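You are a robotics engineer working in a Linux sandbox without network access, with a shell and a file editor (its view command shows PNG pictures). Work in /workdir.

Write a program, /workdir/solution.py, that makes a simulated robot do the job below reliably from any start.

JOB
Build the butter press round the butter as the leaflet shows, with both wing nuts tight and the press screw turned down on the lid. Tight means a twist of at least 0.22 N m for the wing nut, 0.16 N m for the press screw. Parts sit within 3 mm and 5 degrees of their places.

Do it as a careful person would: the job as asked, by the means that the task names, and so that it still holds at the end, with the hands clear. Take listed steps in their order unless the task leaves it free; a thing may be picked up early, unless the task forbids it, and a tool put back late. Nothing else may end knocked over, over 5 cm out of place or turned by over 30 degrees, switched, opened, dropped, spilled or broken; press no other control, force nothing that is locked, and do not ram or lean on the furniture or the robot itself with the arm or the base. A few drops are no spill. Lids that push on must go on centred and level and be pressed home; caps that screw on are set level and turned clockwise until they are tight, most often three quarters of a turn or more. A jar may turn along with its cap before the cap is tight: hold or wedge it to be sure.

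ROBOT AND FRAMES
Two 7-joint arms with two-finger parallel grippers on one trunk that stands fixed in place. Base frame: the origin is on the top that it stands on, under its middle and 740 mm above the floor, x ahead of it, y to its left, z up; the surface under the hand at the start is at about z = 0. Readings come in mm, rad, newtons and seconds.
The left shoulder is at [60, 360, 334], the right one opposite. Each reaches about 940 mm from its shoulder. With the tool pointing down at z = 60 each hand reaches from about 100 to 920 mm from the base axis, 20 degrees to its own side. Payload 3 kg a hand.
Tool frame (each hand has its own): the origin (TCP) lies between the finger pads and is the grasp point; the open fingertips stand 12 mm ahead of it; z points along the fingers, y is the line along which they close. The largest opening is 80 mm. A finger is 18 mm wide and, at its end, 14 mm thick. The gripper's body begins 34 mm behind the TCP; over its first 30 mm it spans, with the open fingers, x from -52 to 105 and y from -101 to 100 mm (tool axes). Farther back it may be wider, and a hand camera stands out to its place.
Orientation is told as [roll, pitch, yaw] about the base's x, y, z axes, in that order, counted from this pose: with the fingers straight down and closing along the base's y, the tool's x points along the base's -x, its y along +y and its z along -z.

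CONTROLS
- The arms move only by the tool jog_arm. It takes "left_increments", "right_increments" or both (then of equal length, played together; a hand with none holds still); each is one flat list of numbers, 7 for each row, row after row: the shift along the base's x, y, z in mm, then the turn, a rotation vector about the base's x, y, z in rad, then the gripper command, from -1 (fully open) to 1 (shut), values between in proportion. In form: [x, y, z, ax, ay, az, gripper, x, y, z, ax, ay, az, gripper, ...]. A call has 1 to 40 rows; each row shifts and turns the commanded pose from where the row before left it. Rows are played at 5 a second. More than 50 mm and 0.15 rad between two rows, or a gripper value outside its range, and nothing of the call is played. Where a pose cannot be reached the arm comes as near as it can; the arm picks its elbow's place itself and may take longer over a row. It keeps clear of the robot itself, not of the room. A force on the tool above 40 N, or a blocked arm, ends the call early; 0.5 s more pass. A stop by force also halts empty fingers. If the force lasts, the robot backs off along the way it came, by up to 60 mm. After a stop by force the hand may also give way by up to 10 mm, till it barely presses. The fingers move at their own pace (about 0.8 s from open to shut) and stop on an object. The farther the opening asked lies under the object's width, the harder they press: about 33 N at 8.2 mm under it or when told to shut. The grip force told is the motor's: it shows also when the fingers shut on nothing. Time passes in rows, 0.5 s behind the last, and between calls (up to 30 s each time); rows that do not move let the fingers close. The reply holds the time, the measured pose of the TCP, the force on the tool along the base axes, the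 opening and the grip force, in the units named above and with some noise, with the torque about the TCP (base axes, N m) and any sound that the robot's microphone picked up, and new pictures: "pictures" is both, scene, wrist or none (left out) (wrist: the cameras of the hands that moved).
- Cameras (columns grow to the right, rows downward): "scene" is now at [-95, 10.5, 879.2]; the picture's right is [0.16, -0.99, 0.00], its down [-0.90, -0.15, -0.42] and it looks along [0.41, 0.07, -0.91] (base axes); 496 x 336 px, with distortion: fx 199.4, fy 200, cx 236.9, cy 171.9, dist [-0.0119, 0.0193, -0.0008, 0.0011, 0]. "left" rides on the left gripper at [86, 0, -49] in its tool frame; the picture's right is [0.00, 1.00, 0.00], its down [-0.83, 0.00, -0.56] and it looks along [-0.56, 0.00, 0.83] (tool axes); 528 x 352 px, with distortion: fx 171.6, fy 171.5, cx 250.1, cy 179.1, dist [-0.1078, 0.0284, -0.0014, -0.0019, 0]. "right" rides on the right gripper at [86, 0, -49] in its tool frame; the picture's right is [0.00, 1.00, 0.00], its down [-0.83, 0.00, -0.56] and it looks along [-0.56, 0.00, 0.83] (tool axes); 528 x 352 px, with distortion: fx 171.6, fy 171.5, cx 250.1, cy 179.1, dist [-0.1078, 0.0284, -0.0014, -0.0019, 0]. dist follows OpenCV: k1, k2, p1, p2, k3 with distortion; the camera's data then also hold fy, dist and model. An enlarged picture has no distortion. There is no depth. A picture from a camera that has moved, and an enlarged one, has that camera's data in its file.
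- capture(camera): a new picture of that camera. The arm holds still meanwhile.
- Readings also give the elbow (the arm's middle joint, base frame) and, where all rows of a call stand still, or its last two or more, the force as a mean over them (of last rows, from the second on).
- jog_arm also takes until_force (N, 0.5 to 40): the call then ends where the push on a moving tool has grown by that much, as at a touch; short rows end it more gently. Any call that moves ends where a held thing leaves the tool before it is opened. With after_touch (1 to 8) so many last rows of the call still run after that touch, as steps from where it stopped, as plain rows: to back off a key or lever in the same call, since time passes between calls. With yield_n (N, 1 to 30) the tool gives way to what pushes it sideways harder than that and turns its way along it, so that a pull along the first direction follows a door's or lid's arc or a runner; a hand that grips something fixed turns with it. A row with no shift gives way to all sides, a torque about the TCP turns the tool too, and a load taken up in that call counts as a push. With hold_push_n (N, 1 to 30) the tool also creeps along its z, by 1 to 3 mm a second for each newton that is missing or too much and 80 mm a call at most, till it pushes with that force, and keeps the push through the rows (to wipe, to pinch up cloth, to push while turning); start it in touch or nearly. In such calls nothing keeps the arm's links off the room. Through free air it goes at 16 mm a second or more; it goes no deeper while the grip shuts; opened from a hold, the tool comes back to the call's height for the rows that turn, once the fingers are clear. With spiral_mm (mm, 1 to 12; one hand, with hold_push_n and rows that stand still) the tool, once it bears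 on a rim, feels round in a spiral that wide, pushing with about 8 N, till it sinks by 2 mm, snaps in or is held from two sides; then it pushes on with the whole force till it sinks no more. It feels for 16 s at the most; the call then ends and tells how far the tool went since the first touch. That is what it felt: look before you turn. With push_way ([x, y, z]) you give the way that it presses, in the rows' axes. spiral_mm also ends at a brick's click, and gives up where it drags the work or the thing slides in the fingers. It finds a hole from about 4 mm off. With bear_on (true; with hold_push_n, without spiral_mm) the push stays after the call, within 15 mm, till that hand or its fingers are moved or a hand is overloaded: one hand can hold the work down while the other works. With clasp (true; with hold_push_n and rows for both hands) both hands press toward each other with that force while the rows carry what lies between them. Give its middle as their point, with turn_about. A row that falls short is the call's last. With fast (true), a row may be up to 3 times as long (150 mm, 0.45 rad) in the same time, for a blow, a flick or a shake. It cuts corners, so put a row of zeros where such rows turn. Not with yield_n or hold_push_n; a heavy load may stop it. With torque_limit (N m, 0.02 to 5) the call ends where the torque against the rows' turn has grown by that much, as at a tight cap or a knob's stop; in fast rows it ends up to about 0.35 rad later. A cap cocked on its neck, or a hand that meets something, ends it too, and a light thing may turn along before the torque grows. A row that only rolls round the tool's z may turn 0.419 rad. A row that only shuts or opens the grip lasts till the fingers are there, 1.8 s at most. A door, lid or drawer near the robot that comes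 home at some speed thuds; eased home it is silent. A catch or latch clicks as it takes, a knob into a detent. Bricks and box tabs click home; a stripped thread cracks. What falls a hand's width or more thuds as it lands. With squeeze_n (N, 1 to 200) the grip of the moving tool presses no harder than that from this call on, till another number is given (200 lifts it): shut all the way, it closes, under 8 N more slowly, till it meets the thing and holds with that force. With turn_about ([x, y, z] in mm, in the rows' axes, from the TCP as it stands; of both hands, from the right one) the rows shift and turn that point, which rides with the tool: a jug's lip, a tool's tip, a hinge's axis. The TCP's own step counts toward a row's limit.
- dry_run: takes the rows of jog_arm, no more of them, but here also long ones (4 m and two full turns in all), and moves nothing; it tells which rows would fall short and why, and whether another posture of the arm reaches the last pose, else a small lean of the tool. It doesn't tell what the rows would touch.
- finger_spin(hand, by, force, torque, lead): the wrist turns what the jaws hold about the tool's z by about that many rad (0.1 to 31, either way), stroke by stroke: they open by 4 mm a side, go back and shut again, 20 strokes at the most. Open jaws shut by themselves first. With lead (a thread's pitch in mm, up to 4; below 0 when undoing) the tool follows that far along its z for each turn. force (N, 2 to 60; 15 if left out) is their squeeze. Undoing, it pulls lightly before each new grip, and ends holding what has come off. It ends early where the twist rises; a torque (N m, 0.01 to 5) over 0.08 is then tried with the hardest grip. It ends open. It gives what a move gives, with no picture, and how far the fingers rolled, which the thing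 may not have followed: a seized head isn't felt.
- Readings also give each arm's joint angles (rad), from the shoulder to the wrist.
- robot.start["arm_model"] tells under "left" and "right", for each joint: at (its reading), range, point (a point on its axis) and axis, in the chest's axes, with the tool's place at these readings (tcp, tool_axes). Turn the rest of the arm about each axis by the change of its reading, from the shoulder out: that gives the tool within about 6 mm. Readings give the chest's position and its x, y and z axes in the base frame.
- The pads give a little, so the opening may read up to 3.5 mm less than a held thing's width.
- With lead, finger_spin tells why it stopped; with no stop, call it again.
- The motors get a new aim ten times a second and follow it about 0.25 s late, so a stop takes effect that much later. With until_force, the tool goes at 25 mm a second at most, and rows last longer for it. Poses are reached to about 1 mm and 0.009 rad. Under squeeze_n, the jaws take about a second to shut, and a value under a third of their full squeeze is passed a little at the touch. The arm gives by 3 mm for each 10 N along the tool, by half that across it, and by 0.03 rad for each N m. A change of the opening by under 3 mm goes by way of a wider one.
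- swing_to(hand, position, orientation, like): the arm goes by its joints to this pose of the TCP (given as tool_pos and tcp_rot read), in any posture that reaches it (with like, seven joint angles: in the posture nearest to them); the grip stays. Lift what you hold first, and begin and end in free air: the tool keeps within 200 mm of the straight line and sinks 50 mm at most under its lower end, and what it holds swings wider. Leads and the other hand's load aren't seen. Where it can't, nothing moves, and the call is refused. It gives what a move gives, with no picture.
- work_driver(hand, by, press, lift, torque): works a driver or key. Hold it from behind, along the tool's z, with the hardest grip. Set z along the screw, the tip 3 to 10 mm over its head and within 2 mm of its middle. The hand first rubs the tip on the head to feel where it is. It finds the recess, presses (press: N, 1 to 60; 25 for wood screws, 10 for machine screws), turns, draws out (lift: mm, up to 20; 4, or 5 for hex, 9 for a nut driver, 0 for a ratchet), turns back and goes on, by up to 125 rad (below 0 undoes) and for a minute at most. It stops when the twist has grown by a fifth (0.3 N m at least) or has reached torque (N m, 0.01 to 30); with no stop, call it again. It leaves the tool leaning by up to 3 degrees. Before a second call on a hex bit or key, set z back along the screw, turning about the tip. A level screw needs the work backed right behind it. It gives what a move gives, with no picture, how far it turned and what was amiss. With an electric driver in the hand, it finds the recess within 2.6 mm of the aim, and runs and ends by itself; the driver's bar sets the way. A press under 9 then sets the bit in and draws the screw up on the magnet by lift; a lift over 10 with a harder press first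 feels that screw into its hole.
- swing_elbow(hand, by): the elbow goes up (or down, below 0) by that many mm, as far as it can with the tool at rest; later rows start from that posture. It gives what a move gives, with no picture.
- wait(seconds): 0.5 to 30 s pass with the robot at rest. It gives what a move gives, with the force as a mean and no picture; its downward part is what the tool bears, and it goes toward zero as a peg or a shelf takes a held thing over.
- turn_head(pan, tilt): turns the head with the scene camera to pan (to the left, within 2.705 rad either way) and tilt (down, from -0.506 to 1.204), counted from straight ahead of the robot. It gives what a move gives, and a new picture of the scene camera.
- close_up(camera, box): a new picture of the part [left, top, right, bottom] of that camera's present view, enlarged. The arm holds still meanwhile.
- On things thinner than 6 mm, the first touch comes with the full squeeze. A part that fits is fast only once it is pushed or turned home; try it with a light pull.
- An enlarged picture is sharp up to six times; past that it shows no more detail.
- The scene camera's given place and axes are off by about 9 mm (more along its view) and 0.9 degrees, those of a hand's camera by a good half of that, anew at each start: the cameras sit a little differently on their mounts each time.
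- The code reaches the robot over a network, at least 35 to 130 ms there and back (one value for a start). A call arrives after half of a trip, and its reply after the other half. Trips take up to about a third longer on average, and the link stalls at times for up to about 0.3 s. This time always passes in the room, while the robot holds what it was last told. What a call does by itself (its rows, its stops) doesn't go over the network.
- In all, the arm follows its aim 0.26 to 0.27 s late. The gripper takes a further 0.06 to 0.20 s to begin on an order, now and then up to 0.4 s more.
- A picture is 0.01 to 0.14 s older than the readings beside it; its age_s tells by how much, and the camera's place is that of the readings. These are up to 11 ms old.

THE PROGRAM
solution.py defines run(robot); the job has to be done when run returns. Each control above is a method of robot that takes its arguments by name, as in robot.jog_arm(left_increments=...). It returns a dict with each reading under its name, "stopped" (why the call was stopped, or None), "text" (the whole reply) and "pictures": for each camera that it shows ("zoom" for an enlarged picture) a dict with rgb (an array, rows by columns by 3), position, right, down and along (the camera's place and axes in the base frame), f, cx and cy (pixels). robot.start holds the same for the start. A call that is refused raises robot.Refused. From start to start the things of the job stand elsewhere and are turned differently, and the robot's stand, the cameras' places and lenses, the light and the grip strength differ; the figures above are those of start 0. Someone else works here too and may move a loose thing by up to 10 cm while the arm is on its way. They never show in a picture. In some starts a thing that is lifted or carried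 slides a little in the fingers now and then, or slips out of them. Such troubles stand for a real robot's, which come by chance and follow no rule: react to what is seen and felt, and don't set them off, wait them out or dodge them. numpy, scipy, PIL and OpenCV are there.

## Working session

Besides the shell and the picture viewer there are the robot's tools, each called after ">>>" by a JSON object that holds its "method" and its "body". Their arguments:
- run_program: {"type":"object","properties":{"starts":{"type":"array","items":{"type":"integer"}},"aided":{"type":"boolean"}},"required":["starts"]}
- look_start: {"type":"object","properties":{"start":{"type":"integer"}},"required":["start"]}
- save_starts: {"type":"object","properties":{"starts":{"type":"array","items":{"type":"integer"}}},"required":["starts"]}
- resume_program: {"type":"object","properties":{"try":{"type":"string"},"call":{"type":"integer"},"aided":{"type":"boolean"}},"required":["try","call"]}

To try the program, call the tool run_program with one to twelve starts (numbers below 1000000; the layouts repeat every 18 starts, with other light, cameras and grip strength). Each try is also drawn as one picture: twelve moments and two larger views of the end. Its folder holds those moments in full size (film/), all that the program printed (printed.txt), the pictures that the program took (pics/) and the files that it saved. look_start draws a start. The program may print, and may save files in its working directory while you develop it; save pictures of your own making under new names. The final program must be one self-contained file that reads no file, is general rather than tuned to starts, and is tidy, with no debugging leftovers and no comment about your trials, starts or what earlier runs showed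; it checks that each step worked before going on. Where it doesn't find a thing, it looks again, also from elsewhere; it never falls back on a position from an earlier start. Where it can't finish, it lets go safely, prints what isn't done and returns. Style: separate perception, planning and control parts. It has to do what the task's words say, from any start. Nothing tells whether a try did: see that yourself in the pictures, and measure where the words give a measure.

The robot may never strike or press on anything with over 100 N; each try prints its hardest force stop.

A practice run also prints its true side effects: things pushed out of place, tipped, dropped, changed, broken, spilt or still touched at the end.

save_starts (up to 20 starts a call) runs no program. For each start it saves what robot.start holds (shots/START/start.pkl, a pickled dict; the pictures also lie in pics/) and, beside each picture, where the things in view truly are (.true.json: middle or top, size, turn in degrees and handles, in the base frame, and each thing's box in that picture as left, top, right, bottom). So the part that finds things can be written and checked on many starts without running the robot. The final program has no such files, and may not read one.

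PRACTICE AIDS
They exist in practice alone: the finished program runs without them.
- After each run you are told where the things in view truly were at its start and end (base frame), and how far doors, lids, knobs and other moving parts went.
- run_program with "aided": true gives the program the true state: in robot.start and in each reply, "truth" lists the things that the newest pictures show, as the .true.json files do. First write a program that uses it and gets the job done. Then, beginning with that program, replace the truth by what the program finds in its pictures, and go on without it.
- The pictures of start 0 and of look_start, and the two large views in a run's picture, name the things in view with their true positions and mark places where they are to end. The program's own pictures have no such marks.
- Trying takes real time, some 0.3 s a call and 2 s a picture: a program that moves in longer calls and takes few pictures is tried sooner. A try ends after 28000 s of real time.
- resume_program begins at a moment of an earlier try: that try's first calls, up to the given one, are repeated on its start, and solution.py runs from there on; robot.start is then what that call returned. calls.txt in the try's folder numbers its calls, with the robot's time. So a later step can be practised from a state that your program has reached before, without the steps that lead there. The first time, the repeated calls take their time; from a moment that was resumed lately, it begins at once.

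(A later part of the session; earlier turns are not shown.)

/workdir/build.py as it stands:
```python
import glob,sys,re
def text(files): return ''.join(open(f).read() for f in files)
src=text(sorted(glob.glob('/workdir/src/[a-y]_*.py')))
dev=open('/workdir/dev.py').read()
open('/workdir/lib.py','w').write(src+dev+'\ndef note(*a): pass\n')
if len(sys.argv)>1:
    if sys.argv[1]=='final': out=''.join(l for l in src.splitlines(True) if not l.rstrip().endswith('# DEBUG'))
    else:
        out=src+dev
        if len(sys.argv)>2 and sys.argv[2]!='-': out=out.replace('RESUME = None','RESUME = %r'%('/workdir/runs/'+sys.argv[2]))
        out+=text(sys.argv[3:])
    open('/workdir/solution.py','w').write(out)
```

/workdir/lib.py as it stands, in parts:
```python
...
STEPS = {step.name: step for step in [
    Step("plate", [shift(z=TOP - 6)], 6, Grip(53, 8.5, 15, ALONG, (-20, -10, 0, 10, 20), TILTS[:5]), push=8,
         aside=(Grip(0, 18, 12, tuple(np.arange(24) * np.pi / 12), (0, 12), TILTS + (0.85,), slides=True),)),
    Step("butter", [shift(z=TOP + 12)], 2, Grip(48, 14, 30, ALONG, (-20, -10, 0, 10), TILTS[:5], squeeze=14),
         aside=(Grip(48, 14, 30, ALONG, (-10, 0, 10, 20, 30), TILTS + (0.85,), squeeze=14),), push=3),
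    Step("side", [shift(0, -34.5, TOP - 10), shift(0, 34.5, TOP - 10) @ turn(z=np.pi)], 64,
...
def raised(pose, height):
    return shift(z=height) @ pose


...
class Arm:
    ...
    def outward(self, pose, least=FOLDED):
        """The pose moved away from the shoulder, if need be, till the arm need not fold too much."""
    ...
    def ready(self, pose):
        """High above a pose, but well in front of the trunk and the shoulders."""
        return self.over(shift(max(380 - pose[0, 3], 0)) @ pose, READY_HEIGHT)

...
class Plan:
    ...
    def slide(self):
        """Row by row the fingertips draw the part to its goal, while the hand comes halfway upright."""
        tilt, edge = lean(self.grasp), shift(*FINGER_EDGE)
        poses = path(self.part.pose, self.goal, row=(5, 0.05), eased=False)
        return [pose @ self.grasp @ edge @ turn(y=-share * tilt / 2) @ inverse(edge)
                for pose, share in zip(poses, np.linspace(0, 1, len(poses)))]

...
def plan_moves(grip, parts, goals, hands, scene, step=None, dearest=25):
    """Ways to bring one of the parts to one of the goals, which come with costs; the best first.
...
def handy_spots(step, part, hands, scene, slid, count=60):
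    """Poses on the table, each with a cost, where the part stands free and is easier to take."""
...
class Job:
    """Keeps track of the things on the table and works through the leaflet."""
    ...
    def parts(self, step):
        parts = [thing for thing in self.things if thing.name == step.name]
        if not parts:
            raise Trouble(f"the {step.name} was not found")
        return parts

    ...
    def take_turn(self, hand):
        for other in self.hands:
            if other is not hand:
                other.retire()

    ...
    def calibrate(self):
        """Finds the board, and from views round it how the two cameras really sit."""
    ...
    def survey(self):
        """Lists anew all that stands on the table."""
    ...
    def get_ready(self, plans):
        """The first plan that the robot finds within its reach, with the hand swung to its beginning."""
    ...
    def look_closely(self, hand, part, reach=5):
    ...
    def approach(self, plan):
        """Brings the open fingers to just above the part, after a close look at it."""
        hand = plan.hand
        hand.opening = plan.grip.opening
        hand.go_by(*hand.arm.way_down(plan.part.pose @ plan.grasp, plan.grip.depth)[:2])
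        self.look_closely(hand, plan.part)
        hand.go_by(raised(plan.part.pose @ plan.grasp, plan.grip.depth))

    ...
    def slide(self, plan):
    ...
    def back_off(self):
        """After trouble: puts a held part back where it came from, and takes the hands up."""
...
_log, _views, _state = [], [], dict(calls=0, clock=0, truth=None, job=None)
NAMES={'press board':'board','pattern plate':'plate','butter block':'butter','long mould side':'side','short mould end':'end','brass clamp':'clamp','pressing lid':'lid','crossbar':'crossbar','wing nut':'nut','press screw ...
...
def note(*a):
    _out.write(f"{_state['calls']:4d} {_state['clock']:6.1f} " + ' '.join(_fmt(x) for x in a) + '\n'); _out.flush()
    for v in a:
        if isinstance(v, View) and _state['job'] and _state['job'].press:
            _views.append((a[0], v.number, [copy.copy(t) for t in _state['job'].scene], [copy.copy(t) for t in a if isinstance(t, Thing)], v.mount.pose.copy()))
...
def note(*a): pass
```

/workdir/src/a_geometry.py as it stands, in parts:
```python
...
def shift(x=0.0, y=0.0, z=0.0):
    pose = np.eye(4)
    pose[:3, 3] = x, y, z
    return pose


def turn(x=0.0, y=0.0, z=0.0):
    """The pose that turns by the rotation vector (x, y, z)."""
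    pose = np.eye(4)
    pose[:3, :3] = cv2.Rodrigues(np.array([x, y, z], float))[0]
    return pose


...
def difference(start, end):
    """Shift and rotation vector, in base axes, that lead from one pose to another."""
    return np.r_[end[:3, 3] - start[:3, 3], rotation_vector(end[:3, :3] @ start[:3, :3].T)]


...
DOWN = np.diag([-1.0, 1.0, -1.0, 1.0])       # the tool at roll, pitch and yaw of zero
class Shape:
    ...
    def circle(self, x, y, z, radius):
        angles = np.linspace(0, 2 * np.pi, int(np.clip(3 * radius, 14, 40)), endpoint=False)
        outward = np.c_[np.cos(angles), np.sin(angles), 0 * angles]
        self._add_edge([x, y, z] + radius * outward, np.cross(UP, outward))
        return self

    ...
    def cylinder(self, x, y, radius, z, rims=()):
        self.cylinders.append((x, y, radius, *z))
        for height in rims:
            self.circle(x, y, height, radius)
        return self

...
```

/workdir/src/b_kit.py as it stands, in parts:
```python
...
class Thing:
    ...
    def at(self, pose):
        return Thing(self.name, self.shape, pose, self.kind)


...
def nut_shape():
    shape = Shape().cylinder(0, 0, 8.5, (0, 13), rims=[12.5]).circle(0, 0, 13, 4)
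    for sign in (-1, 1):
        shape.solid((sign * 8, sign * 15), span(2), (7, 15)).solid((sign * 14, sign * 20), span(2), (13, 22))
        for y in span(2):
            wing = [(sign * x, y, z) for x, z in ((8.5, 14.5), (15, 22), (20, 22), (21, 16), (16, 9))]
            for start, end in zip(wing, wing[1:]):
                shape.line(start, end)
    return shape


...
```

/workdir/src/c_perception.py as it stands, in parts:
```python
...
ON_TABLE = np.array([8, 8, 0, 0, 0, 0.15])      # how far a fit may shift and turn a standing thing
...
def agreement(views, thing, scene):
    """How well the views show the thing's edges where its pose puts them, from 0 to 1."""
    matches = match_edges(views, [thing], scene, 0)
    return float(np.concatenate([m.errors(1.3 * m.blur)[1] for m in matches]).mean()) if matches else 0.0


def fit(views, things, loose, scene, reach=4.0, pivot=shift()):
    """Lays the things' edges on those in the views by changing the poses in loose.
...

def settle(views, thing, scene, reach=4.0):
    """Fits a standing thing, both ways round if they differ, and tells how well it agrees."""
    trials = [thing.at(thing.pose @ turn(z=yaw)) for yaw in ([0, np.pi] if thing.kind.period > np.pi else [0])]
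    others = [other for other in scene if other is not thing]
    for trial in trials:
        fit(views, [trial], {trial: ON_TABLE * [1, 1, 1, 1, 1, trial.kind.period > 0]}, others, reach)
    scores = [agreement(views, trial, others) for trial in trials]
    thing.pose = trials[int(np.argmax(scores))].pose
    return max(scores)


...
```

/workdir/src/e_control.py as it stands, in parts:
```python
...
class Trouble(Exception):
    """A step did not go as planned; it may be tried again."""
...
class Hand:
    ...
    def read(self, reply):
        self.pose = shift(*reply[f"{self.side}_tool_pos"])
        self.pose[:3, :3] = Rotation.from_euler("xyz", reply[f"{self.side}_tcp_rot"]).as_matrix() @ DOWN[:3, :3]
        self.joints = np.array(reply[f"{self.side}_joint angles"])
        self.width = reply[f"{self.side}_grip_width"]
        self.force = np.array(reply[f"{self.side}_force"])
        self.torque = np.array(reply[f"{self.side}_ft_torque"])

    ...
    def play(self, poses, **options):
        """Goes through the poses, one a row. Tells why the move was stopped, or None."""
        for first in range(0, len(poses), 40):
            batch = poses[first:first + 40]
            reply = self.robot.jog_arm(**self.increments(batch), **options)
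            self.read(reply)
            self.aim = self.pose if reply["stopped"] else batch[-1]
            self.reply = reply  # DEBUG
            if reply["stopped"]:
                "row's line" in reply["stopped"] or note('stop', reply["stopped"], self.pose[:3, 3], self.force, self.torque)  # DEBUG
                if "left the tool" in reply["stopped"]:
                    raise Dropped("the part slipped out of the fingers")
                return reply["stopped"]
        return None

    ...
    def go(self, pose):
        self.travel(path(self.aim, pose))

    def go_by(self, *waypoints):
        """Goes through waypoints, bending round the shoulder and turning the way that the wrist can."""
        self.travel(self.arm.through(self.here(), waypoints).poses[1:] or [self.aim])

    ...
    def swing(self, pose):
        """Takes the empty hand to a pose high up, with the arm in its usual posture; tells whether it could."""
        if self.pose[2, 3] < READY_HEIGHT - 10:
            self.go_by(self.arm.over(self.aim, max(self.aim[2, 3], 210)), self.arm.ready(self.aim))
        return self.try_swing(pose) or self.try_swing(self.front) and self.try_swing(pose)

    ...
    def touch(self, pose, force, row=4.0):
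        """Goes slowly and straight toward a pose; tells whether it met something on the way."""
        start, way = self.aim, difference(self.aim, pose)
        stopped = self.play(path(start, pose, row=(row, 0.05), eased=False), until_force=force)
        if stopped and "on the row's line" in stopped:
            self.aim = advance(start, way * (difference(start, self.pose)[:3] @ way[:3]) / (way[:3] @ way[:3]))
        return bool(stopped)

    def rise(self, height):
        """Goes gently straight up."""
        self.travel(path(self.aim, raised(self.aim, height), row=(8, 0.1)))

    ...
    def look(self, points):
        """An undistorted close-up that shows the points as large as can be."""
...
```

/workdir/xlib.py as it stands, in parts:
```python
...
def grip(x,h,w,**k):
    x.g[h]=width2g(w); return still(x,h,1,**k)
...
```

View /workdir/tmp/a.png

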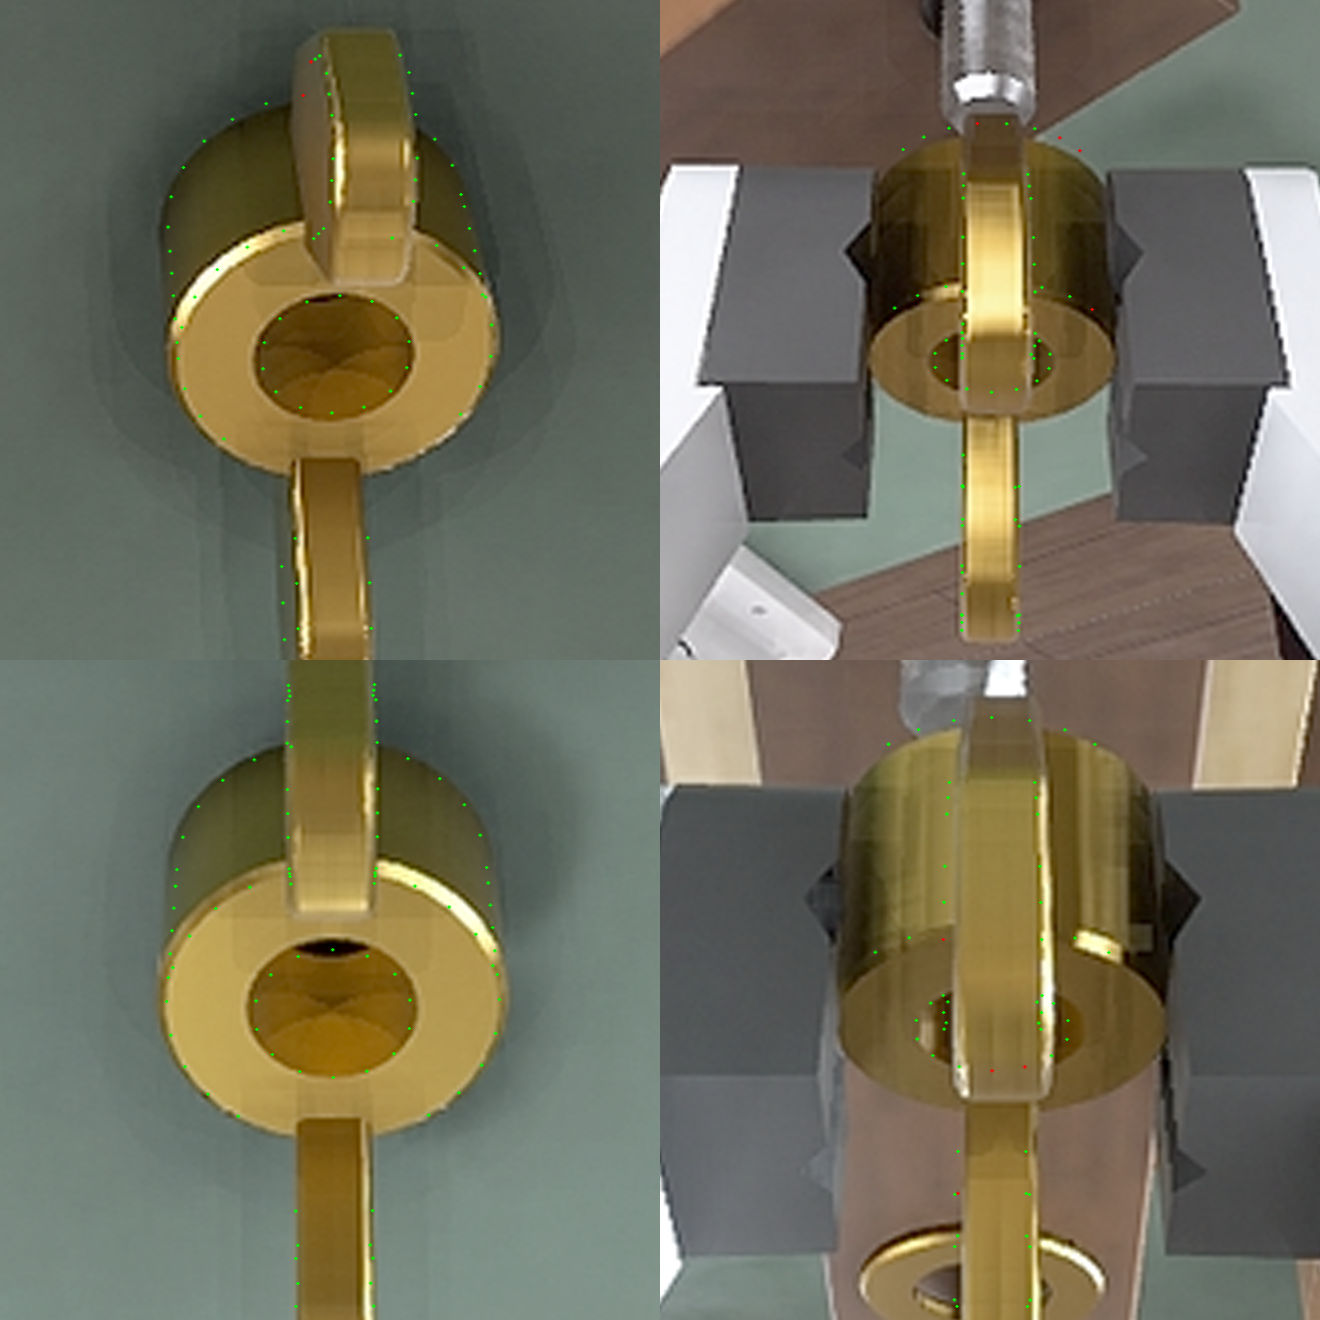

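```bash
cd /workdir && python - <<'EOF'
import re
def sub(f,a,b):
    s=open(f).read(); assert s.count(a)==1,(f,a,s.count(a)); open(f,'w').write(s.replace(a,b))
sub('src/b_kit.py',"cylinder(0, 0, 8.5, (0, 13), rims=[12.5]).circle(0, 0, 13, 4)","cylinder(0, 0, 8.9, (0.5, 13), rims=[0.5, 12.6]).circle(0, 0, 13, 4.1)")
sub('src/a_geometry.py',"np.clip(3 * radius, 14, 40)","np.clip(4 * radius, 18, 40)")
sub('src/c_perception.py','''def settle(views, thing, scene, reach=4.0):
    """Fits a standing thing, both ways round if they differ, and tells how well it agrees."""
    trials = [thing.at(thing.pose @ turn(z=yaw)) for yaw in ([0, np.pi] if thing.kind.period > np.pi else [0])]
    others = [other for other in scene if other is not thing]
    for trial in trials:
        fit(views, [trial], {trial: ON_TABLE * [1, 1, 1, 1, 1, trial.kind.period > 0]}, others, reach)
    scores = [agreement(views, trial, others) for trial in trials]
    thing.pose = trials[int(np.argmax(scores))].pose
    return max(scores)
''','''def best_fit(views, thing, scene, play, starts, pivot=shift()):
    """Fits the thing from several starting poses, keeps the best, and tells how well it agrees."""
    trials, others = [thing.at(pose) for pose in starts], [other for other in scene if other is not thing]
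    for trial in trials:
        fit(views, [trial], {trial: play}, others, pivot=pivot)
    scores = [agreement(views, trial, others) for trial in trials]
    thing.pose = trials[int(np.argmax(scores))].pose
    return max(scores)


def settle(views, thing, scene, reach=0):
    """Fits a standing thing that may be so far off, both ways round if they differ."""
    steps = np.arange(-reach, reach + 1, 5)
    starts = [thing.pose @ shift(x, y) @ turn(z=yaw) for x in steps for y in steps
              for yaw in ([0, np.pi] if thing.kind.period > np.pi else [0])]
    return best_fit(views, thing, scene, ON_TABLE * [1, 1, 1, 1, 1, thing.kind.period > 0], starts)
''')
sub('src/e_control.py','''        if reply["stopped"]:
            raise Trouble("the hand met something on its way")
        return True''','''        if reply["stopped"]:
            note('swing stopped', reply["text"][:600])  # DEBUG
            raise Trouble("the hand met something on its way")
        return True''')
EOF
cat > x5.py <<'EOF'

def _truth(hand, name):
    hand.look([hand.aim[:3,3]+[-150,-150,-60], hand.aim[:3,3]+[150,150,-60]])
    return [(x['centre'], x['yaw']) for x in _state['truth'] if NAMES.get(x['name']) == name]
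def _slide(self, plan):
    hand = plan.hand
    self.approach(plan)
    start, *way = plan.slide()
    if not hand.touch(raised(start, -4), 3, row=1.5) or hand.aim[2, 3] > start[2, 3] + 3:
        raise Trouble(f"the fingertips did not meet the {plan.part.name}")
    note('touched', difference(start, hand.pose), hand.reply['text'][:700])
    level = hand.aim[2, 3] - start[2, 3]
    hand.play([raised(pose, level) for pose in [start] * 5 + way], hold_push_n=10, push_way=[0, 0, -1])
    note('slid', difference(way[-1], hand.pose), hand.force, hand.reply['text'][:700])
    hand.aim = hand.pose
    plan.part.pose = plan.goal
    hand.rise(plan.grip.depth)
    hand.go_by(hand.arm.outward(raised(hand.aim, 50)))
    note('RESULT', plan.goal[:2,3], _truth(hand, plan.part.name))
Job.slide = _slide
def _w(self):
    self.calibrate(); self.survey()
    for name in 'plate', 'crossbar', 'crossbar':
        for k in range(2):
            try:
                step = STEPS[name]; part = self.parts(step)[0]
                spots = handy_spots(step, part, self.hands, self.others(part), True)
                if not spots or k: spots = [(0, shift(x, y) @ part.pose) for x, y in ((-15, 30), (-15, -30), (20, 30), (20, -30))]
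                plan = self.get_ready(plan_moves(step.aside[0], [part], spots, self.hands, self.scene))
                if plan:
                    self.slide(plan); self.look_closely(plan.hand, part, reach=15)
            except Trouble as t:
                note('TROUBLE', str(t)); self.back_off(); self.survey()
    h = self.left; self.take_turn(h); p = shift(330, 60, 260) @ DOWN; h.swing(h.arm.ready(p)); h.go(p)
    def e(tag): note(tag, difference(h.aim, h.pose))
    for k in range(6): h.play([h.aim]*2); e('still')
    for k in range(8): h.go(raised(h.aim, 2 * (-1) ** k)); e('2mm')
    for k in range(8): h.go(raised(h.aim, 12 * (-1) ** k)); e('12mm')
    for k in range(8): h.touch(raised(h.aim, -3), 5, row=1.5); e('touch')
    for k in range(8): h.go(shift(0.8 * (-1) ** k) @ h.aim); e('x.8')
    for k in range(8): h.go(shift(40 * (-1) ** k) @ h.aim); e('x40')
Job.work = _w
EOF
python build.py dev - x5.py
```

```text
(no output)
```

>>> {"method": "run_program", "body": {"starts": [15,16,7,3], "aided": true}}

```text
start 15: the program ran to its end; ended at 134 s after 55 calls; force stops 1, the hardest at 40 N; side effects: none; picture: runs/024_start15/film.png
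truly, at the start (base frame, mm): press board middle [294.0, 45.0, 79.0], turned -88.0 degrees; pattern plate middle [193.0, 299.0, 9.0], turned -68.0 degrees; butter block middle [298.0, 456.0, 24.0], turned -96.0 degrees; long mould side middle [399.0, 377.0, 45.0], turned -87.0 degrees; short mould end middle [472.0, -157.0, 40.0], turned -99.0 degrees; brass clamp middle [339.0, -139.0, 18.0], turned -85.0 degrees; long mould side middle [451.0, 380.0, 45.0], turned -87.0 degrees; short mould end middle [462.0, -216.0, 40.0], turned -99.0 degrees; brass clamp middle [228.0, -187.0, 18.0], turned -102.0 degrees; pressing lid middle [348.0, -255.0, 17.0], turned -96.0 degrees; crossbar middle [457.0, 143.0, 11.0], turned -94.0 degrees; wing nut middle [150.0, -245.0, 11.0], turned -105.0 degrees; wing nut middle [259.0, -333.0, 11.0], turned -82.0 degrees; press screw middle [453.0, -274.0, 44.0], turned -99.0 degrees; grooved block middle [425.0, 379.0, 9.0], turned -87.0 degrees; leaflet middle [638.0, 70.0, 133.0], turned -90.0 degrees
truly, at the end (base frame, mm): press board middle [294.0, 45.0, 79.0], turned -88.0 degrees; pattern plate middle [221.0, 311.0, 9.0], turned -67.0 degrees; butter block middle [298.0, 456.0, 24.0], turned -96.0 degrees; long mould side middle [399.0, 377.0, 45.0], turned -87.0 degrees; short mould end middle [472.0, -157.0, 40.0], turned -99.0 degrees; brass clamp middle [339.0, -139.0, 18.0], turned -85.0 degrees; long mould side middle [451.0, 380.0, 45.0], turned -87.0 degrees; brass clamp middle [228.0, -187.0, 18.0], turned -102.0 degrees; pressing lid middle [348.0, -255.0, 17.0], turned -96.0 degrees; crossbar middle [457.0, 143.0, 11.0], turned -94.0 degrees; wing nut middle [150.0, -245.0, 11.0], turned -105.0 degrees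; wing nut middle [259.0, -333.0, 11.0], turned -82.0 degrees; press screw middle [453.0, -274.0, 44.0], turned -99.0 degrees; butter dish middle [298.0, 456.0, 5.0], turned -96.0 degrees; grooved block middle [425.0, 379.0, 9.0], turned -87.0 degrees
FAILED Trouble('the arm fell short')

start 16: the program ran to its end; ended at 139 s after 55 calls; force stops 0; side effects: none; picture: runs/024_start16/film.png
truly, at the start (base frame, mm): press board middle [283.0, 49.0, 79.0], turned -65.0 degrees; pattern plate middle [242.0, 287.0, 9.0], turned -100.0 degrees; butter block middle [243.0, 478.0, 24.0], turned -121.0 degrees; long mould side middle [387.0, 319.0, 45.0], turned -94.0 degrees; short mould end middle [469.0, -199.0, 40.0], turned -74.0 degrees; brass clamp middle [263.0, -136.0, 18.0], turned -91.0 degrees; long mould side middle [439.0, 315.0, 45.0], turned -94.0 degrees; short mould end middle [486.0, -256.0, 40.0], turned -74.0 degrees; brass clamp middle [350.0, -188.0, 18.0], turned -87.0 degrees; pressing lid middle [357.0, -317.0, 17.0], turned -114.0 degrees; crossbar middle [456.0, 20.0, 11.0], turned -89.0 degrees; wing nut middle [246.0, -256.0, 11.0], turned -117.0 degrees; wing nut middle [156.0, -231.0, 11.0], turned -114.0 degrees; press screw middle [502.0, -312.0, 44.0], turned -74.0 degrees; leaflet middle [617.0, 126.0, 133.0], turned -89.0 degrees; holding block middle [486.0, -256.0, 12.0], turned -74.0 degrees
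truly, at the end (base frame, mm): press board middle [283.0, 49.0, 79.0], turned -65.0 degrees; pattern plate middle [233.0, 312.0, 9.0], turned -100.0 degrees; butter block middle [243.0, 478.0, 24.0], turned -121.0 degrees; long mould side middle [387.0, 319.0, 45.0], turned -94.0 degrees; brass clamp middle [263.0, -136.0, 18.0], turned -91.0 degrees; long mould side middle [439.0, 315.0, 45.0], turned -94.0 degrees; pressing lid middle [357.0, -317.0, 17.0], turned -114.0 degrees; crossbar middle [456.0, 20.0, 11.0], turned -89.0 degrees; wing nut middle [246.0, -256.0, 11.0], turned -117.0 degrees; wing nut middle [156.0, -231.0, 11.0], turned -114.0 degrees; butter dish middle [243.0, 478.0, 5.0], turned -121.0 degrees; grooved block middle [413.0, 317.0, 9.0], turned -94.0 degrees; leaflet middle [617.0, 126.0, 133.0], turned -89.0 degrees
FAILED Trouble('the arm fell short')

start 7: the program ran to its end; ended at 343 s after 178 calls; force stops 1, the hardest at 40 N; side effects: none; picture: runs/024_start7/film.png
truly, at the start (base frame, mm): press board middle [338.0, 33.0, 79.0], turned -90.0 degrees; pattern plate middle [157.0, 219.0, 9.0], turned -126.0 degrees; butter block middle [230.0, 475.0, 24.0], turned -98.0 degrees; long mould side middle [421.0, 366.0, 45.0], turned -64.0 degrees; short mould end middle [473.0, -176.0, 40.0], turned -107.0 degrees; brass clamp middle [170.0, -48.0, 18.0], turned -61.0 degrees; long mould side middle [468.0, 389.0, 45.0], turned -64.0 degrees; short mould end middle [455.0, -233.0, 40.0], turned -107.0 degrees; brass clamp middle [223.0, -140.0, 18.0], turned -93.0 degrees; pressing lid middle [332.0, -206.0, 17.0], turned -101.0 degrees; crossbar middle [475.0, 35.0, 11.0], turned -94.0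 degrees; wing nut middle [145.0, -147.0, 11.0], turned -95.0 degrees; wing nut middle [245.0, -358.0, 11.0], turned -73.0 degrees; press screw middle [438.0, -289.0, 44.0], turned -107.0 degrees; leaflet middle [638.0, 70.0, 133.0], turned -90.0 degrees; grooved block middle [444.0, 377.0, 9.0], turned -64.0 degrees
truly, at the end (base frame, mm): press board middle [338.0, 33.0, 79.0], turned -90.0 degrees; pattern plate middle [142.0, 170.0, 9.0], turned -130.0 degrees; butter block middle [230.0, 475.0, 24.0], turned -98.0 degrees; long mould side middle [421.0, 366.0, 45.0], turned -64.0 degrees; short mould end middle [473.0, -176.0, 40.0], turned -107.0 degrees; brass clamp middle [170.0, -48.0, 18.0], turned -61.0 degrees; long mould side middle [468.0, 389.0, 45.0], turned -64.0 degrees; short mould end middle [455.0, -233.0, 40.0], turned -107.0 degrees; brass clamp middle [223.0, -140.0, 18.0], turned -93.0 degrees; pressing lid middle [332.0, -206.0, 17.0], turned -101.0 degrees; crossbar middle [452.0, 57.0, 11.0], turned -95.0 degrees; wing nut middle [145.0, -147.0, 11.0], turned -95.0 degrees; wing nut middle [245.0, -358.0, 11.0], turned -73.0 degrees; press screw middle [438.0, -289.0, 44.0], turned -107.0 degrees; leaflet middle [638.0, 70.0, 133.0], turned -90.0 degrees; holding block middle [455.0, -233.0, 12.0], turned -107.0 degrees

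start 3: the program ran to its end; ended at 96 s after 38 calls; force stops 0; side effects: press plate is still touched; picture: runs/024_start3/film.png
truly, at the start (base frame, mm): press board middle [322.0, 84.0, 79.0], turned -92.0 degrees; pattern plate middle [196.0, 185.0, 9.0], turned -91.0 degrees; butter block middle [276.0, 466.0, 24.0], turned -86.0 degrees; long mould side middle [417.0, 386.0, 45.0], turned -111.0 degrees; short mould end middle [450.0, -156.0, 40.0], turned -92.0 degrees; brass clamp middle [179.0, -101.0, 18.0], turned -78.0 degrees; long mould side middle [465.0, 367.0, 45.0], turned -111.0 degrees; short mould end middle [448.0, -216.0, 40.0], turned -92.0 degrees; brass clamp middle [188.0, -186.0, 18.0], turned -55.0 degrees; pressing lid middle [329.0, -291.0, 17.0], turned -104.0 degrees; crossbar middle [493.0, 60.0, 11.0], turned -91.0 degrees; wing nut middle [196.0, -260.0, 11.0], turned -119.0 degrees; wing nut middle [249.0, -316.0, 11.0], turned -79.0 degrees; press screw middle [447.0, -274.0, 44.0], turned -92.0 degrees; grooved block middle [441.0, 376.0, 9.0], turned -111.0 degrees; leaflet middle [629.0, 13.0, 133.0], turned -89.0 degrees
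truly, at the end (base frame, mm): press board middle [322.0, 84.0, 79.0], turned -92.0 degrees; pattern plate middle [197.0, 186.0, 9.0], turned -91.0 degrees; butter block middle [276.0, 466.0, 24.0], turned -86.0 degrees; long mould side middle [417.0, 386.0, 45.0], turned -111.0 degrees; brass clamp middle [179.0, -101.0, 18.0], turned -78.0 degrees; long mould side middle [465.0, 367.0, 45.0], turned -111.0 degrees; brass clamp middle [188.0, -186.0, 18.0], turned -55.0 degrees; crossbar middle [493.0, 60.0, 11.0], turned -91.0 degrees; wing nut middle [196.0, -260.0, 11.0], turned -119.0 degrees; butter dish middle [276.0, 466.0, 5.0], turned -86.0 degrees; grooved block middle [441.0, 376.0, 9.0], turned -111.0 degrees
FAILED IndexError('list index out of range')
```

```bash
cd /workdir && for s in 15 16 3 7; do echo "=== $s"; ./lg 024_start$s 30 9999 420 | grep -v -E "still 0\.[5-9]|swing (left|right) \[-?0\." | sed -E 's/ (left|right)_(tool_pos|tcp_rot).*//; s/clock.*//' | grep -v -E '^(left|right|chest|head|pic)' | cut -c1-330; done
```

```text
=== 15
  32   80.7 plan plate left slide 3.8 [-0.00 -12.0 33.1] 0.85 0.10 [256.9 278.3]
  34   84.4 close look 0.94 [0.77 0.62] <plate [193.7 298.9 -0.00] 112.3 err [0.70 -0.11 -0.00] 0.3 t0> v34
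  36   89.2 touched [-0.72 0.73 -0.36](-2 0 3) 
ch
  37   92.6 stop stopped in row 14 (left hand): the force on the tool passed its limit at 40 N (the readings are from after the stop); the commanded pose is now the measured one [240.3 290.4 33.3] [0.60 0.60 3.1] [0.07 -0.03 0.00]
  37   92.6 slid [-21.8 10.0 0.45](-71 168 2) [0.60 0.60 3.1] 
  40   95.4 RESULT [256.9 278.3] [[[227.0 289.0 9.0] -67.0]]
  41   95.4 close look 0.47 [-21.8 7.6] <plate [235.1 285.8 -0.00] 112.9 err [8.1 -3.2 -0.00] -0.1 t0> v41
  45  116.1 dry right hand would fall short: row 8, 9 (row 8: the arm would meet the other arm; short by 18.0 mm and 0.0 rad; another posture of the arm reaches the last pose)
  45  116.1   no plate right 1.43 [0.00 0.00 30.0] 0.00 0.86
  47  118.5 plan plate right slide 1.55 [0.00 0.00 30.0] 0.00 0.86 [220.1 315.8]
  49  122.0 close look 0.89 [-7.9 3.3] <plate [227.2 289.1 -0.00] 113.0 err [0.21 0.13 -0.00] 0.0 t0> v49
  51  127.0 touched [0.87 -0.78 0.30](0 3 -0) 
  52  129.6 slid [1.88 0.87 0.30](0 -0 -1) [2.00 -3.1 9.9] 
  54  131.7 short [2.00 0.60 54.8](-0 -3 -3) [1.30 0.85 0.05 1.57 -0.05 0.72 -0.87]
  54  131.7 TROUBLE the arm fell short
  55  134.3 short [-0.20 0.20 34.0](0 0 0) [0.55 1.30 1.10 1.49 -1.23 1.15 -0.34]
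<run_path>.Trouble: the arm fell short
During handling of the above exception, another exception occurred:
<run_path>.Trouble: the arm fell short
  55  134.3 END 162.8 27.7
=== 16
  32   88.0 swing right [77.8 731.3 14.6](-199 -1736 360) [-0.45 -0.04 -1.02 0.92 -0.02 1.11 -1.44]
  32   88.0 swing stopped 
  32   88.0 TROUBLE the hand met something on its way
  46  122.7 plan plate right slide 0.80 [0.00 0.00 30.0] 0.00 0.85 [231.3 315.9]
  48  126.3 close look 0.84 [-4.4 1.62] <plate [242.0 287.5 0.00] 79.9 err [-0.04 0.50 0.00] -0.1 t0> v48
  50  131.2 touched [0.46 -1.56 0.30](0 3 -3) 
c
  51  134.0 slid [2.07 -0.59 0.30](2 1 -6) [2.60 -4.9 10.8] 
che
  53  136.2 short [2.10 -0.30 42.8](1 -2 -2) [1.28 0.83 0.04 1.57 -0.05 0.74 -0.83]
  53  136.2 TROUBLE the arm fell short
  55  139.0 short [-0.90 0.50 34.4](0 0 0) [1.01 0.87 0.36 1.56 -0.39 0.79 -0.64]
<run_path>.Trouble: the arm fell short
During handling of the above exception, another exception occurred:
<run_path>.Trouble: the arm fell short
  55  139.0 END 154.3 25.0
=== 3
  33   85.8 plan plate right slide 1.03 [0.00 0.00 30.0] 0.00 1.00 [196.7 185.5]
  35   89.5 close look 0.93 [0.40 -0.11] <plate [197.1 185.4 0.00] 89.0 err [1.14 0.44 0.00] -0.0 t0> v35
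  37   94.0 touched [-0.05 0.66 0.30](-0 -2 0) 
IndexError: list index out of range
  38   95.6 END 120.0 19.3
=== 7
  32   81.5 plan plate left slide 3.2 [-0.00 -12.0 33.3] 0.60 0.12 [156.2 138.0]
  34   85.4 close look 0.96 [0.79 0.70] <plate [157.0 218.7 0.00] 54.4 err [-0.04 -0.30 0.00] 0.4 t0> v34
  36   90.1 touched [0.03 1.34 0.03](1 -2 -2) 
  37   95.0 slid [0.65 -0.36 -7.0](10 -5 5) [2.20 5.6 11.9] 
c
  40   97.8 RESULT [156.2 138.0] [[[142.0 170.0 9.0] -130.0]]
  41   97.8 close look 0.47 [6.8 14.7] <plate [162.9 152.7 0.00] 49.9 err [20.9 -17.3 0.00] -0.1 t0> v41
  45  117.8 plan plate right slide 0.42 [0.00 0.00 30.0] 0.00 0.93 [147.9 182.7]
  47  121.7 close look 0.39 [0.04 -0.69] <plate [163.0 152.0 -0.00] 50.0 err [21.0 -18.0 -0.00] 0.0 t0> v47
  47  121.7 TROUBLE the plate is not where it was
  60  145.8   still 0.33 <plate [163.0 152.9 0.00] 50.2 err [21.0 -17.1 0.00] 0.2 t0>
  60  145.8 refound plate <plate [141.7 168.8 0.00] 49.7 err [-0.28 -1.21 0.00] -0.3 t0>
  62  151.1 plan crossbar left slide 0.50 [0.00 0.00 32.0] 0.00 0.88 [455.0 34.8]
  64  153.9 close look 0.83 [0.05 0.48] <crossbar [475.0 35.3 0.00] 85.6 err [0.03 0.29 -1.00] -0.4 t0> v64
  66  158.7 touched [0.88 0.41 0.20](0 0 3) 
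  67  161.1 slid [1.52 -0.91 0.20](-0 -3 -0) [0.20 -0.10 10.4] 
ches
  69  163.6 short [0.60 -1.60 5.8](2 -3 -2) [0.67 0.34 0.01 2.35 -0.01 0.45 0.62]
  69  163.6 TROUBLE the arm fell short
  84  197.5 plan crossbar left slide -0.09 [0.00 0.00 32.0] 0.00 0.86 [445.1 64.1]
  86  200.3 close look 0.82 [-0.20 0.65] <crossbar [459.9 34.8 0.00] 84.8 err [-0.14 -0.21 -1.00] -0.2 t0> v86
  88  205.4 touched [1.15 -1.18 0.10](0 3 4) 
  89  208.2 slid [2.54 -2.34 0.20](-0 -5 -2) [1.50 -3.7 10.5] 
  92  210.7 RESULT [445.1 64.1] [[[448.0 56.0 11.0] -95.0]]
  93  210.7 close look 0.77 [3.2 -8.4] <crossbar [448.3 55.7 0.00] 84.9 err [0.30 -0.26 -1.00] -0.1 t0> v93
  94  218.3 short [2.30 -4.1 5.6](-0 -5 -2) [0.60 -0.18 0.05 2.29 0.01 1.03 0.56]
  94  218.3 TROUBLE the arm fell short
 107  244.9 plan crossbar left slide -0.15 [0.00 0.00 32.0] 0.00 0.87 [468.5 85.2]
 109  247.7 close look 0.79 [-0.28 0.64] <crossbar [448.2 55.9 0.00] 84.9 err [0.22 -0.11 -1.00] -0.1 t0> v109
 111  252.7 touched [-0.76 -0.46 0.30](0 2 5) 
 112  254.7 stop stopped in row 8 (left hand): the force on the tool passed its limit at 40 N (the readings are from after the stop); the commanded pose is now the measured one [452.3 61.1 32.3] [0.30 0.50 -0.20] [0.00 -0.03 0.03]
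 112  254.7 slid [-16.2 -24.1 0.30](0 2 2) [0.30 0.50 -0.20] 
 115  257.3 RESULT [468.5 85.2] [[[452.0 57.0 11.0] -95.0]]
 116  257.3 close look 0.38 [-15.5 -14.8] <crossbar [453.0 70.5 -0.00] 84.7 err [1.01 13.5 -1.00] -0.3 t0> v116
 116  257.3 TROUBLE the crossbar is not where it was
 130  288.6   still 0.14 <crossbar [467.4 85.0 0.00] 84.8 err [15.4 28.0 -1.00] -0.2 t0>
 130  288.6 refound crossbar <crossbar [452.2 56.8 -0.00] 84.9 err [0.22 -0.25 -1.00] -0.1 t0>
 133  296.7 still [-1.20 -0.80 -0.80](-2 0 -4)
 134  297.7 still [-1.20 -0.80 -0.80](-2 0 -4)
 135  298.7 still [-1.20 -0.80 -0.80](-2 0 -4)
 136  299.7 still [-1.20 -0.80 -0.80](-2 0 -4)
 137  300.7 still [-1.20 -0.80 -0.80](-2 0 -4)
 138  301.7 still [-1.20 -0.80 -0.80](-2 0 -4)
 139  302.7 2mm [-0.40 -0.60 -0.60](-2 0 -4)
 140  303.7 2mm [-0.40 -0.70 -0.60](-2 0 -4)
 141  304.7 2mm [-0.60 0.50 -0.60](-2 0 -4)
 142  305.7 2mm [-0.10 0.50 -0.20](-2 0 -4)
 143  306.7 2mm [-0.20 0.40 -0.10](-2 0 -4)
 144  307.7 2mm [-0.10 -0.50 0.00](-2 0 -4)
 145  308.7 2mm [0.90 0.70 -0.20](-2 0 -4)
 146  309.6 2mm [0.80 0.50 -0.30](-2 0 -4)
 147  310.6 12mm [0.10 0.60 0.50](-2 0 -4)
 148  311.6 12mm [0.00 0.80 0.10](-2 2 -4)
 149  312.6 12mm [-0.40 0.90 0.00](-2 0 -4)
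 150  313.6 12mm [-0.10 0.60 0.10](0 2 -4)
 151  314.6 12mm [1.00 -0.10 0.50](-2 0 -4)
 152  315.6 12mm [0.80 -0.20 0.80](0 2 -4)
 153  316.6 12mm [-0.50 -0.20 0.50](-2 0 -4)
 154  317.6 12mm [0.00 0.30 1.00](0 2 -4)
 155  318.6 touch [0.60 0.20 0.50](-2 2 -4)
 156  319.6 touch [0.50 0.10 -0.50](-2 0 -4)
 157  320.5 touch [-0.30 0.00 0.20](-2 0 -4)
 158  321.5 touch [0.60 0.40 0.20](0 2 -4)
 159  322.5 touch [0.10 0.30 0.10](0 2 -4)
 160  323.5 touch [0.00 0.50 0.00](-2 0 -4)
 161  324.5 touch [0.10 0.00 -0.30](-2 0 -4)
 162  325.5 touch [-0.20 0.20 -0.40](0 2 -4)
 163  326.5 x.8 [0.20 0.70 -0.40](-2 2 -4)
 164  327.5 x.8 [-0.40 0.40 -0.50](-2 0 -4)
 165  328.4 x.8 [0.30 -0.40 -0.60](0 2 -4)
 166  329.4 x.8 [0.00 0.30 -0.70](-2 0 -4)
 167  330.4 x.8 [0.20 -0.50 -0.60](-2 2 -4)
 168  331.4 x.8 [-0.30 0.50 0.20](-2 0 -4)
 169  332.4 x.8 [0.10 0.60 0.40](-2 2 -4)
 170  333.5 x.8 [0.80 0.60 0.50](-2 0 -4)
 171  334.7 x40 [0.60 1.00 -0.90](-2 2 -4)
 172  335.9 x40 [0.60 0.50 -0.50](-2 0 -4)
 173  337.1 x40 [-0.20 0.20 0.40](0 2 -4)
 174  338.3 x40 [-0.50 -0.40 0.00](-2 0 -4)
 175  339.5 x40 [-0.10 0.40 1.40](0 2 -4)
 176  340.7 x40 [1.00 0.30 1.00](-2 0 -4)
 177  341.9 x40 [0.20 -0.30 0.00](0 2 -4)
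 178  343.1 x40 [1.10 0.30 -0.50](-2 0 -4)
 178  343.1 END 358.9 51.3
```

```bash
cd /workdir && cat runs/022_start15/log.txt | cut -c1-200; grep -A12 "swing stopped" runs/024_start16/log.txt | cut -c1-400; grep -A3 -m1 "touched" runs/024_start7/log.txt | cut -c1-400; grep -A14 -m1 " slid" runs/024_start7/log.txt | cut -c1-300
```

```text
  10   22.0 dry ok
  10   22.0 room 0.09 True
  12   28.9 touch True [0.10 -0.40 0.32](2 -0 -4) [0.20 0.30 1.00]
  13   30.3 drag [14.6 -7.4 0.12](1 1 -4) [-0.10 0.20 0.00]
  15   32.4 drag [27.8 -14.4 0.02](1 1 -4) [-1.80 0.90 4.4]
  17   34.6 drag [41.2 -21.9 0.02](0 3 -5) [-1.50 0.60 4.6]
  19   36.8 drag [55.7 -28.9 0.02](0 1 -5) [-0.50 1.90 5.6]
  21   39.0 drag [70.0 -35.2 0.02](-12 -1 -3) [-2.20 5.2 6.1]
  24   41.0 [[pattern plate [241.0 275.0 9.0] -66.0]]
  24   41.0 END 43.2 1.11
  32   88.0 swing stopped clock: 88.0
left_tool_pos: [-60.2, 879.5, 420.9]
left_tcp_rot: [0.002, -0.003, 1.798]
left_force: [0.6, -1.3, -0.3]
left_ft_torque: [0.02, 0.0, 0.0]
left_grip_width: 80.0
left_gripper_force: 0.0
left_joint angles: [-1.714, -0.093, -0.08, 1.95, -0.009, 1.283, 0.005]
left_elbow: [44.7, 410.5, 657.4]
right_tool_pos: [302.2, -445.1, 315.4]
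right_tcp_rot: [1.754, -0.475, 1.127]
right_force: [0.3, -0.6, 0.3]
right_ft_torque: [0.01, -0.02, -0.01]
  36   90.1 touched [0.03 1.34 0.03](1 -2 -2) clock: 90.1
left_tool_pos: [166.7, 208.3, 33.3]
left_tcp_rot: [0.002, 0.599, -0.623]
left_force: [-0.4, 0.3, 0.8]
  32   81.5 plan plate left slide 3.2 [-0.00 -12.0 33.3] 0.60 0.12 [156.2 138.0]
  34   85.4 close look 0.96 [0.79 0.70] <plate [157.0 218.7 0.00] 54.4 err [-0.04 -0.30 0.00] 0.4 t0> v34
  36   90.1 touched [0.03 1.34 0.03](1 -2 -2) clock: 90.1
left_tool_pos: [166.7, 208.3, 33.3]
left_tcp_rot: [0.002, 0.599, -0.623]
left_force: [-0.4, 0.3, 0.8]
left_ft_torque: [0.01, -0.02, 0.01]
left_grip_width: 16.6
left_gripper_force: 0.2
left_joint angles: [0.581, 0.155, 0.271, 2.953, 0.155, 0.628, 0.086]
left_elbow: [154.1, 272.1, 636.1]
right_tool_pos: [-60.3, -880.0, 419.6]
right_tcp_rot: [0.0, 0.002, -1.797]
right_force: [-0.7, -0.4, -0.4]
right_ft_torque: [0.01, -0.01, 0.02]
```

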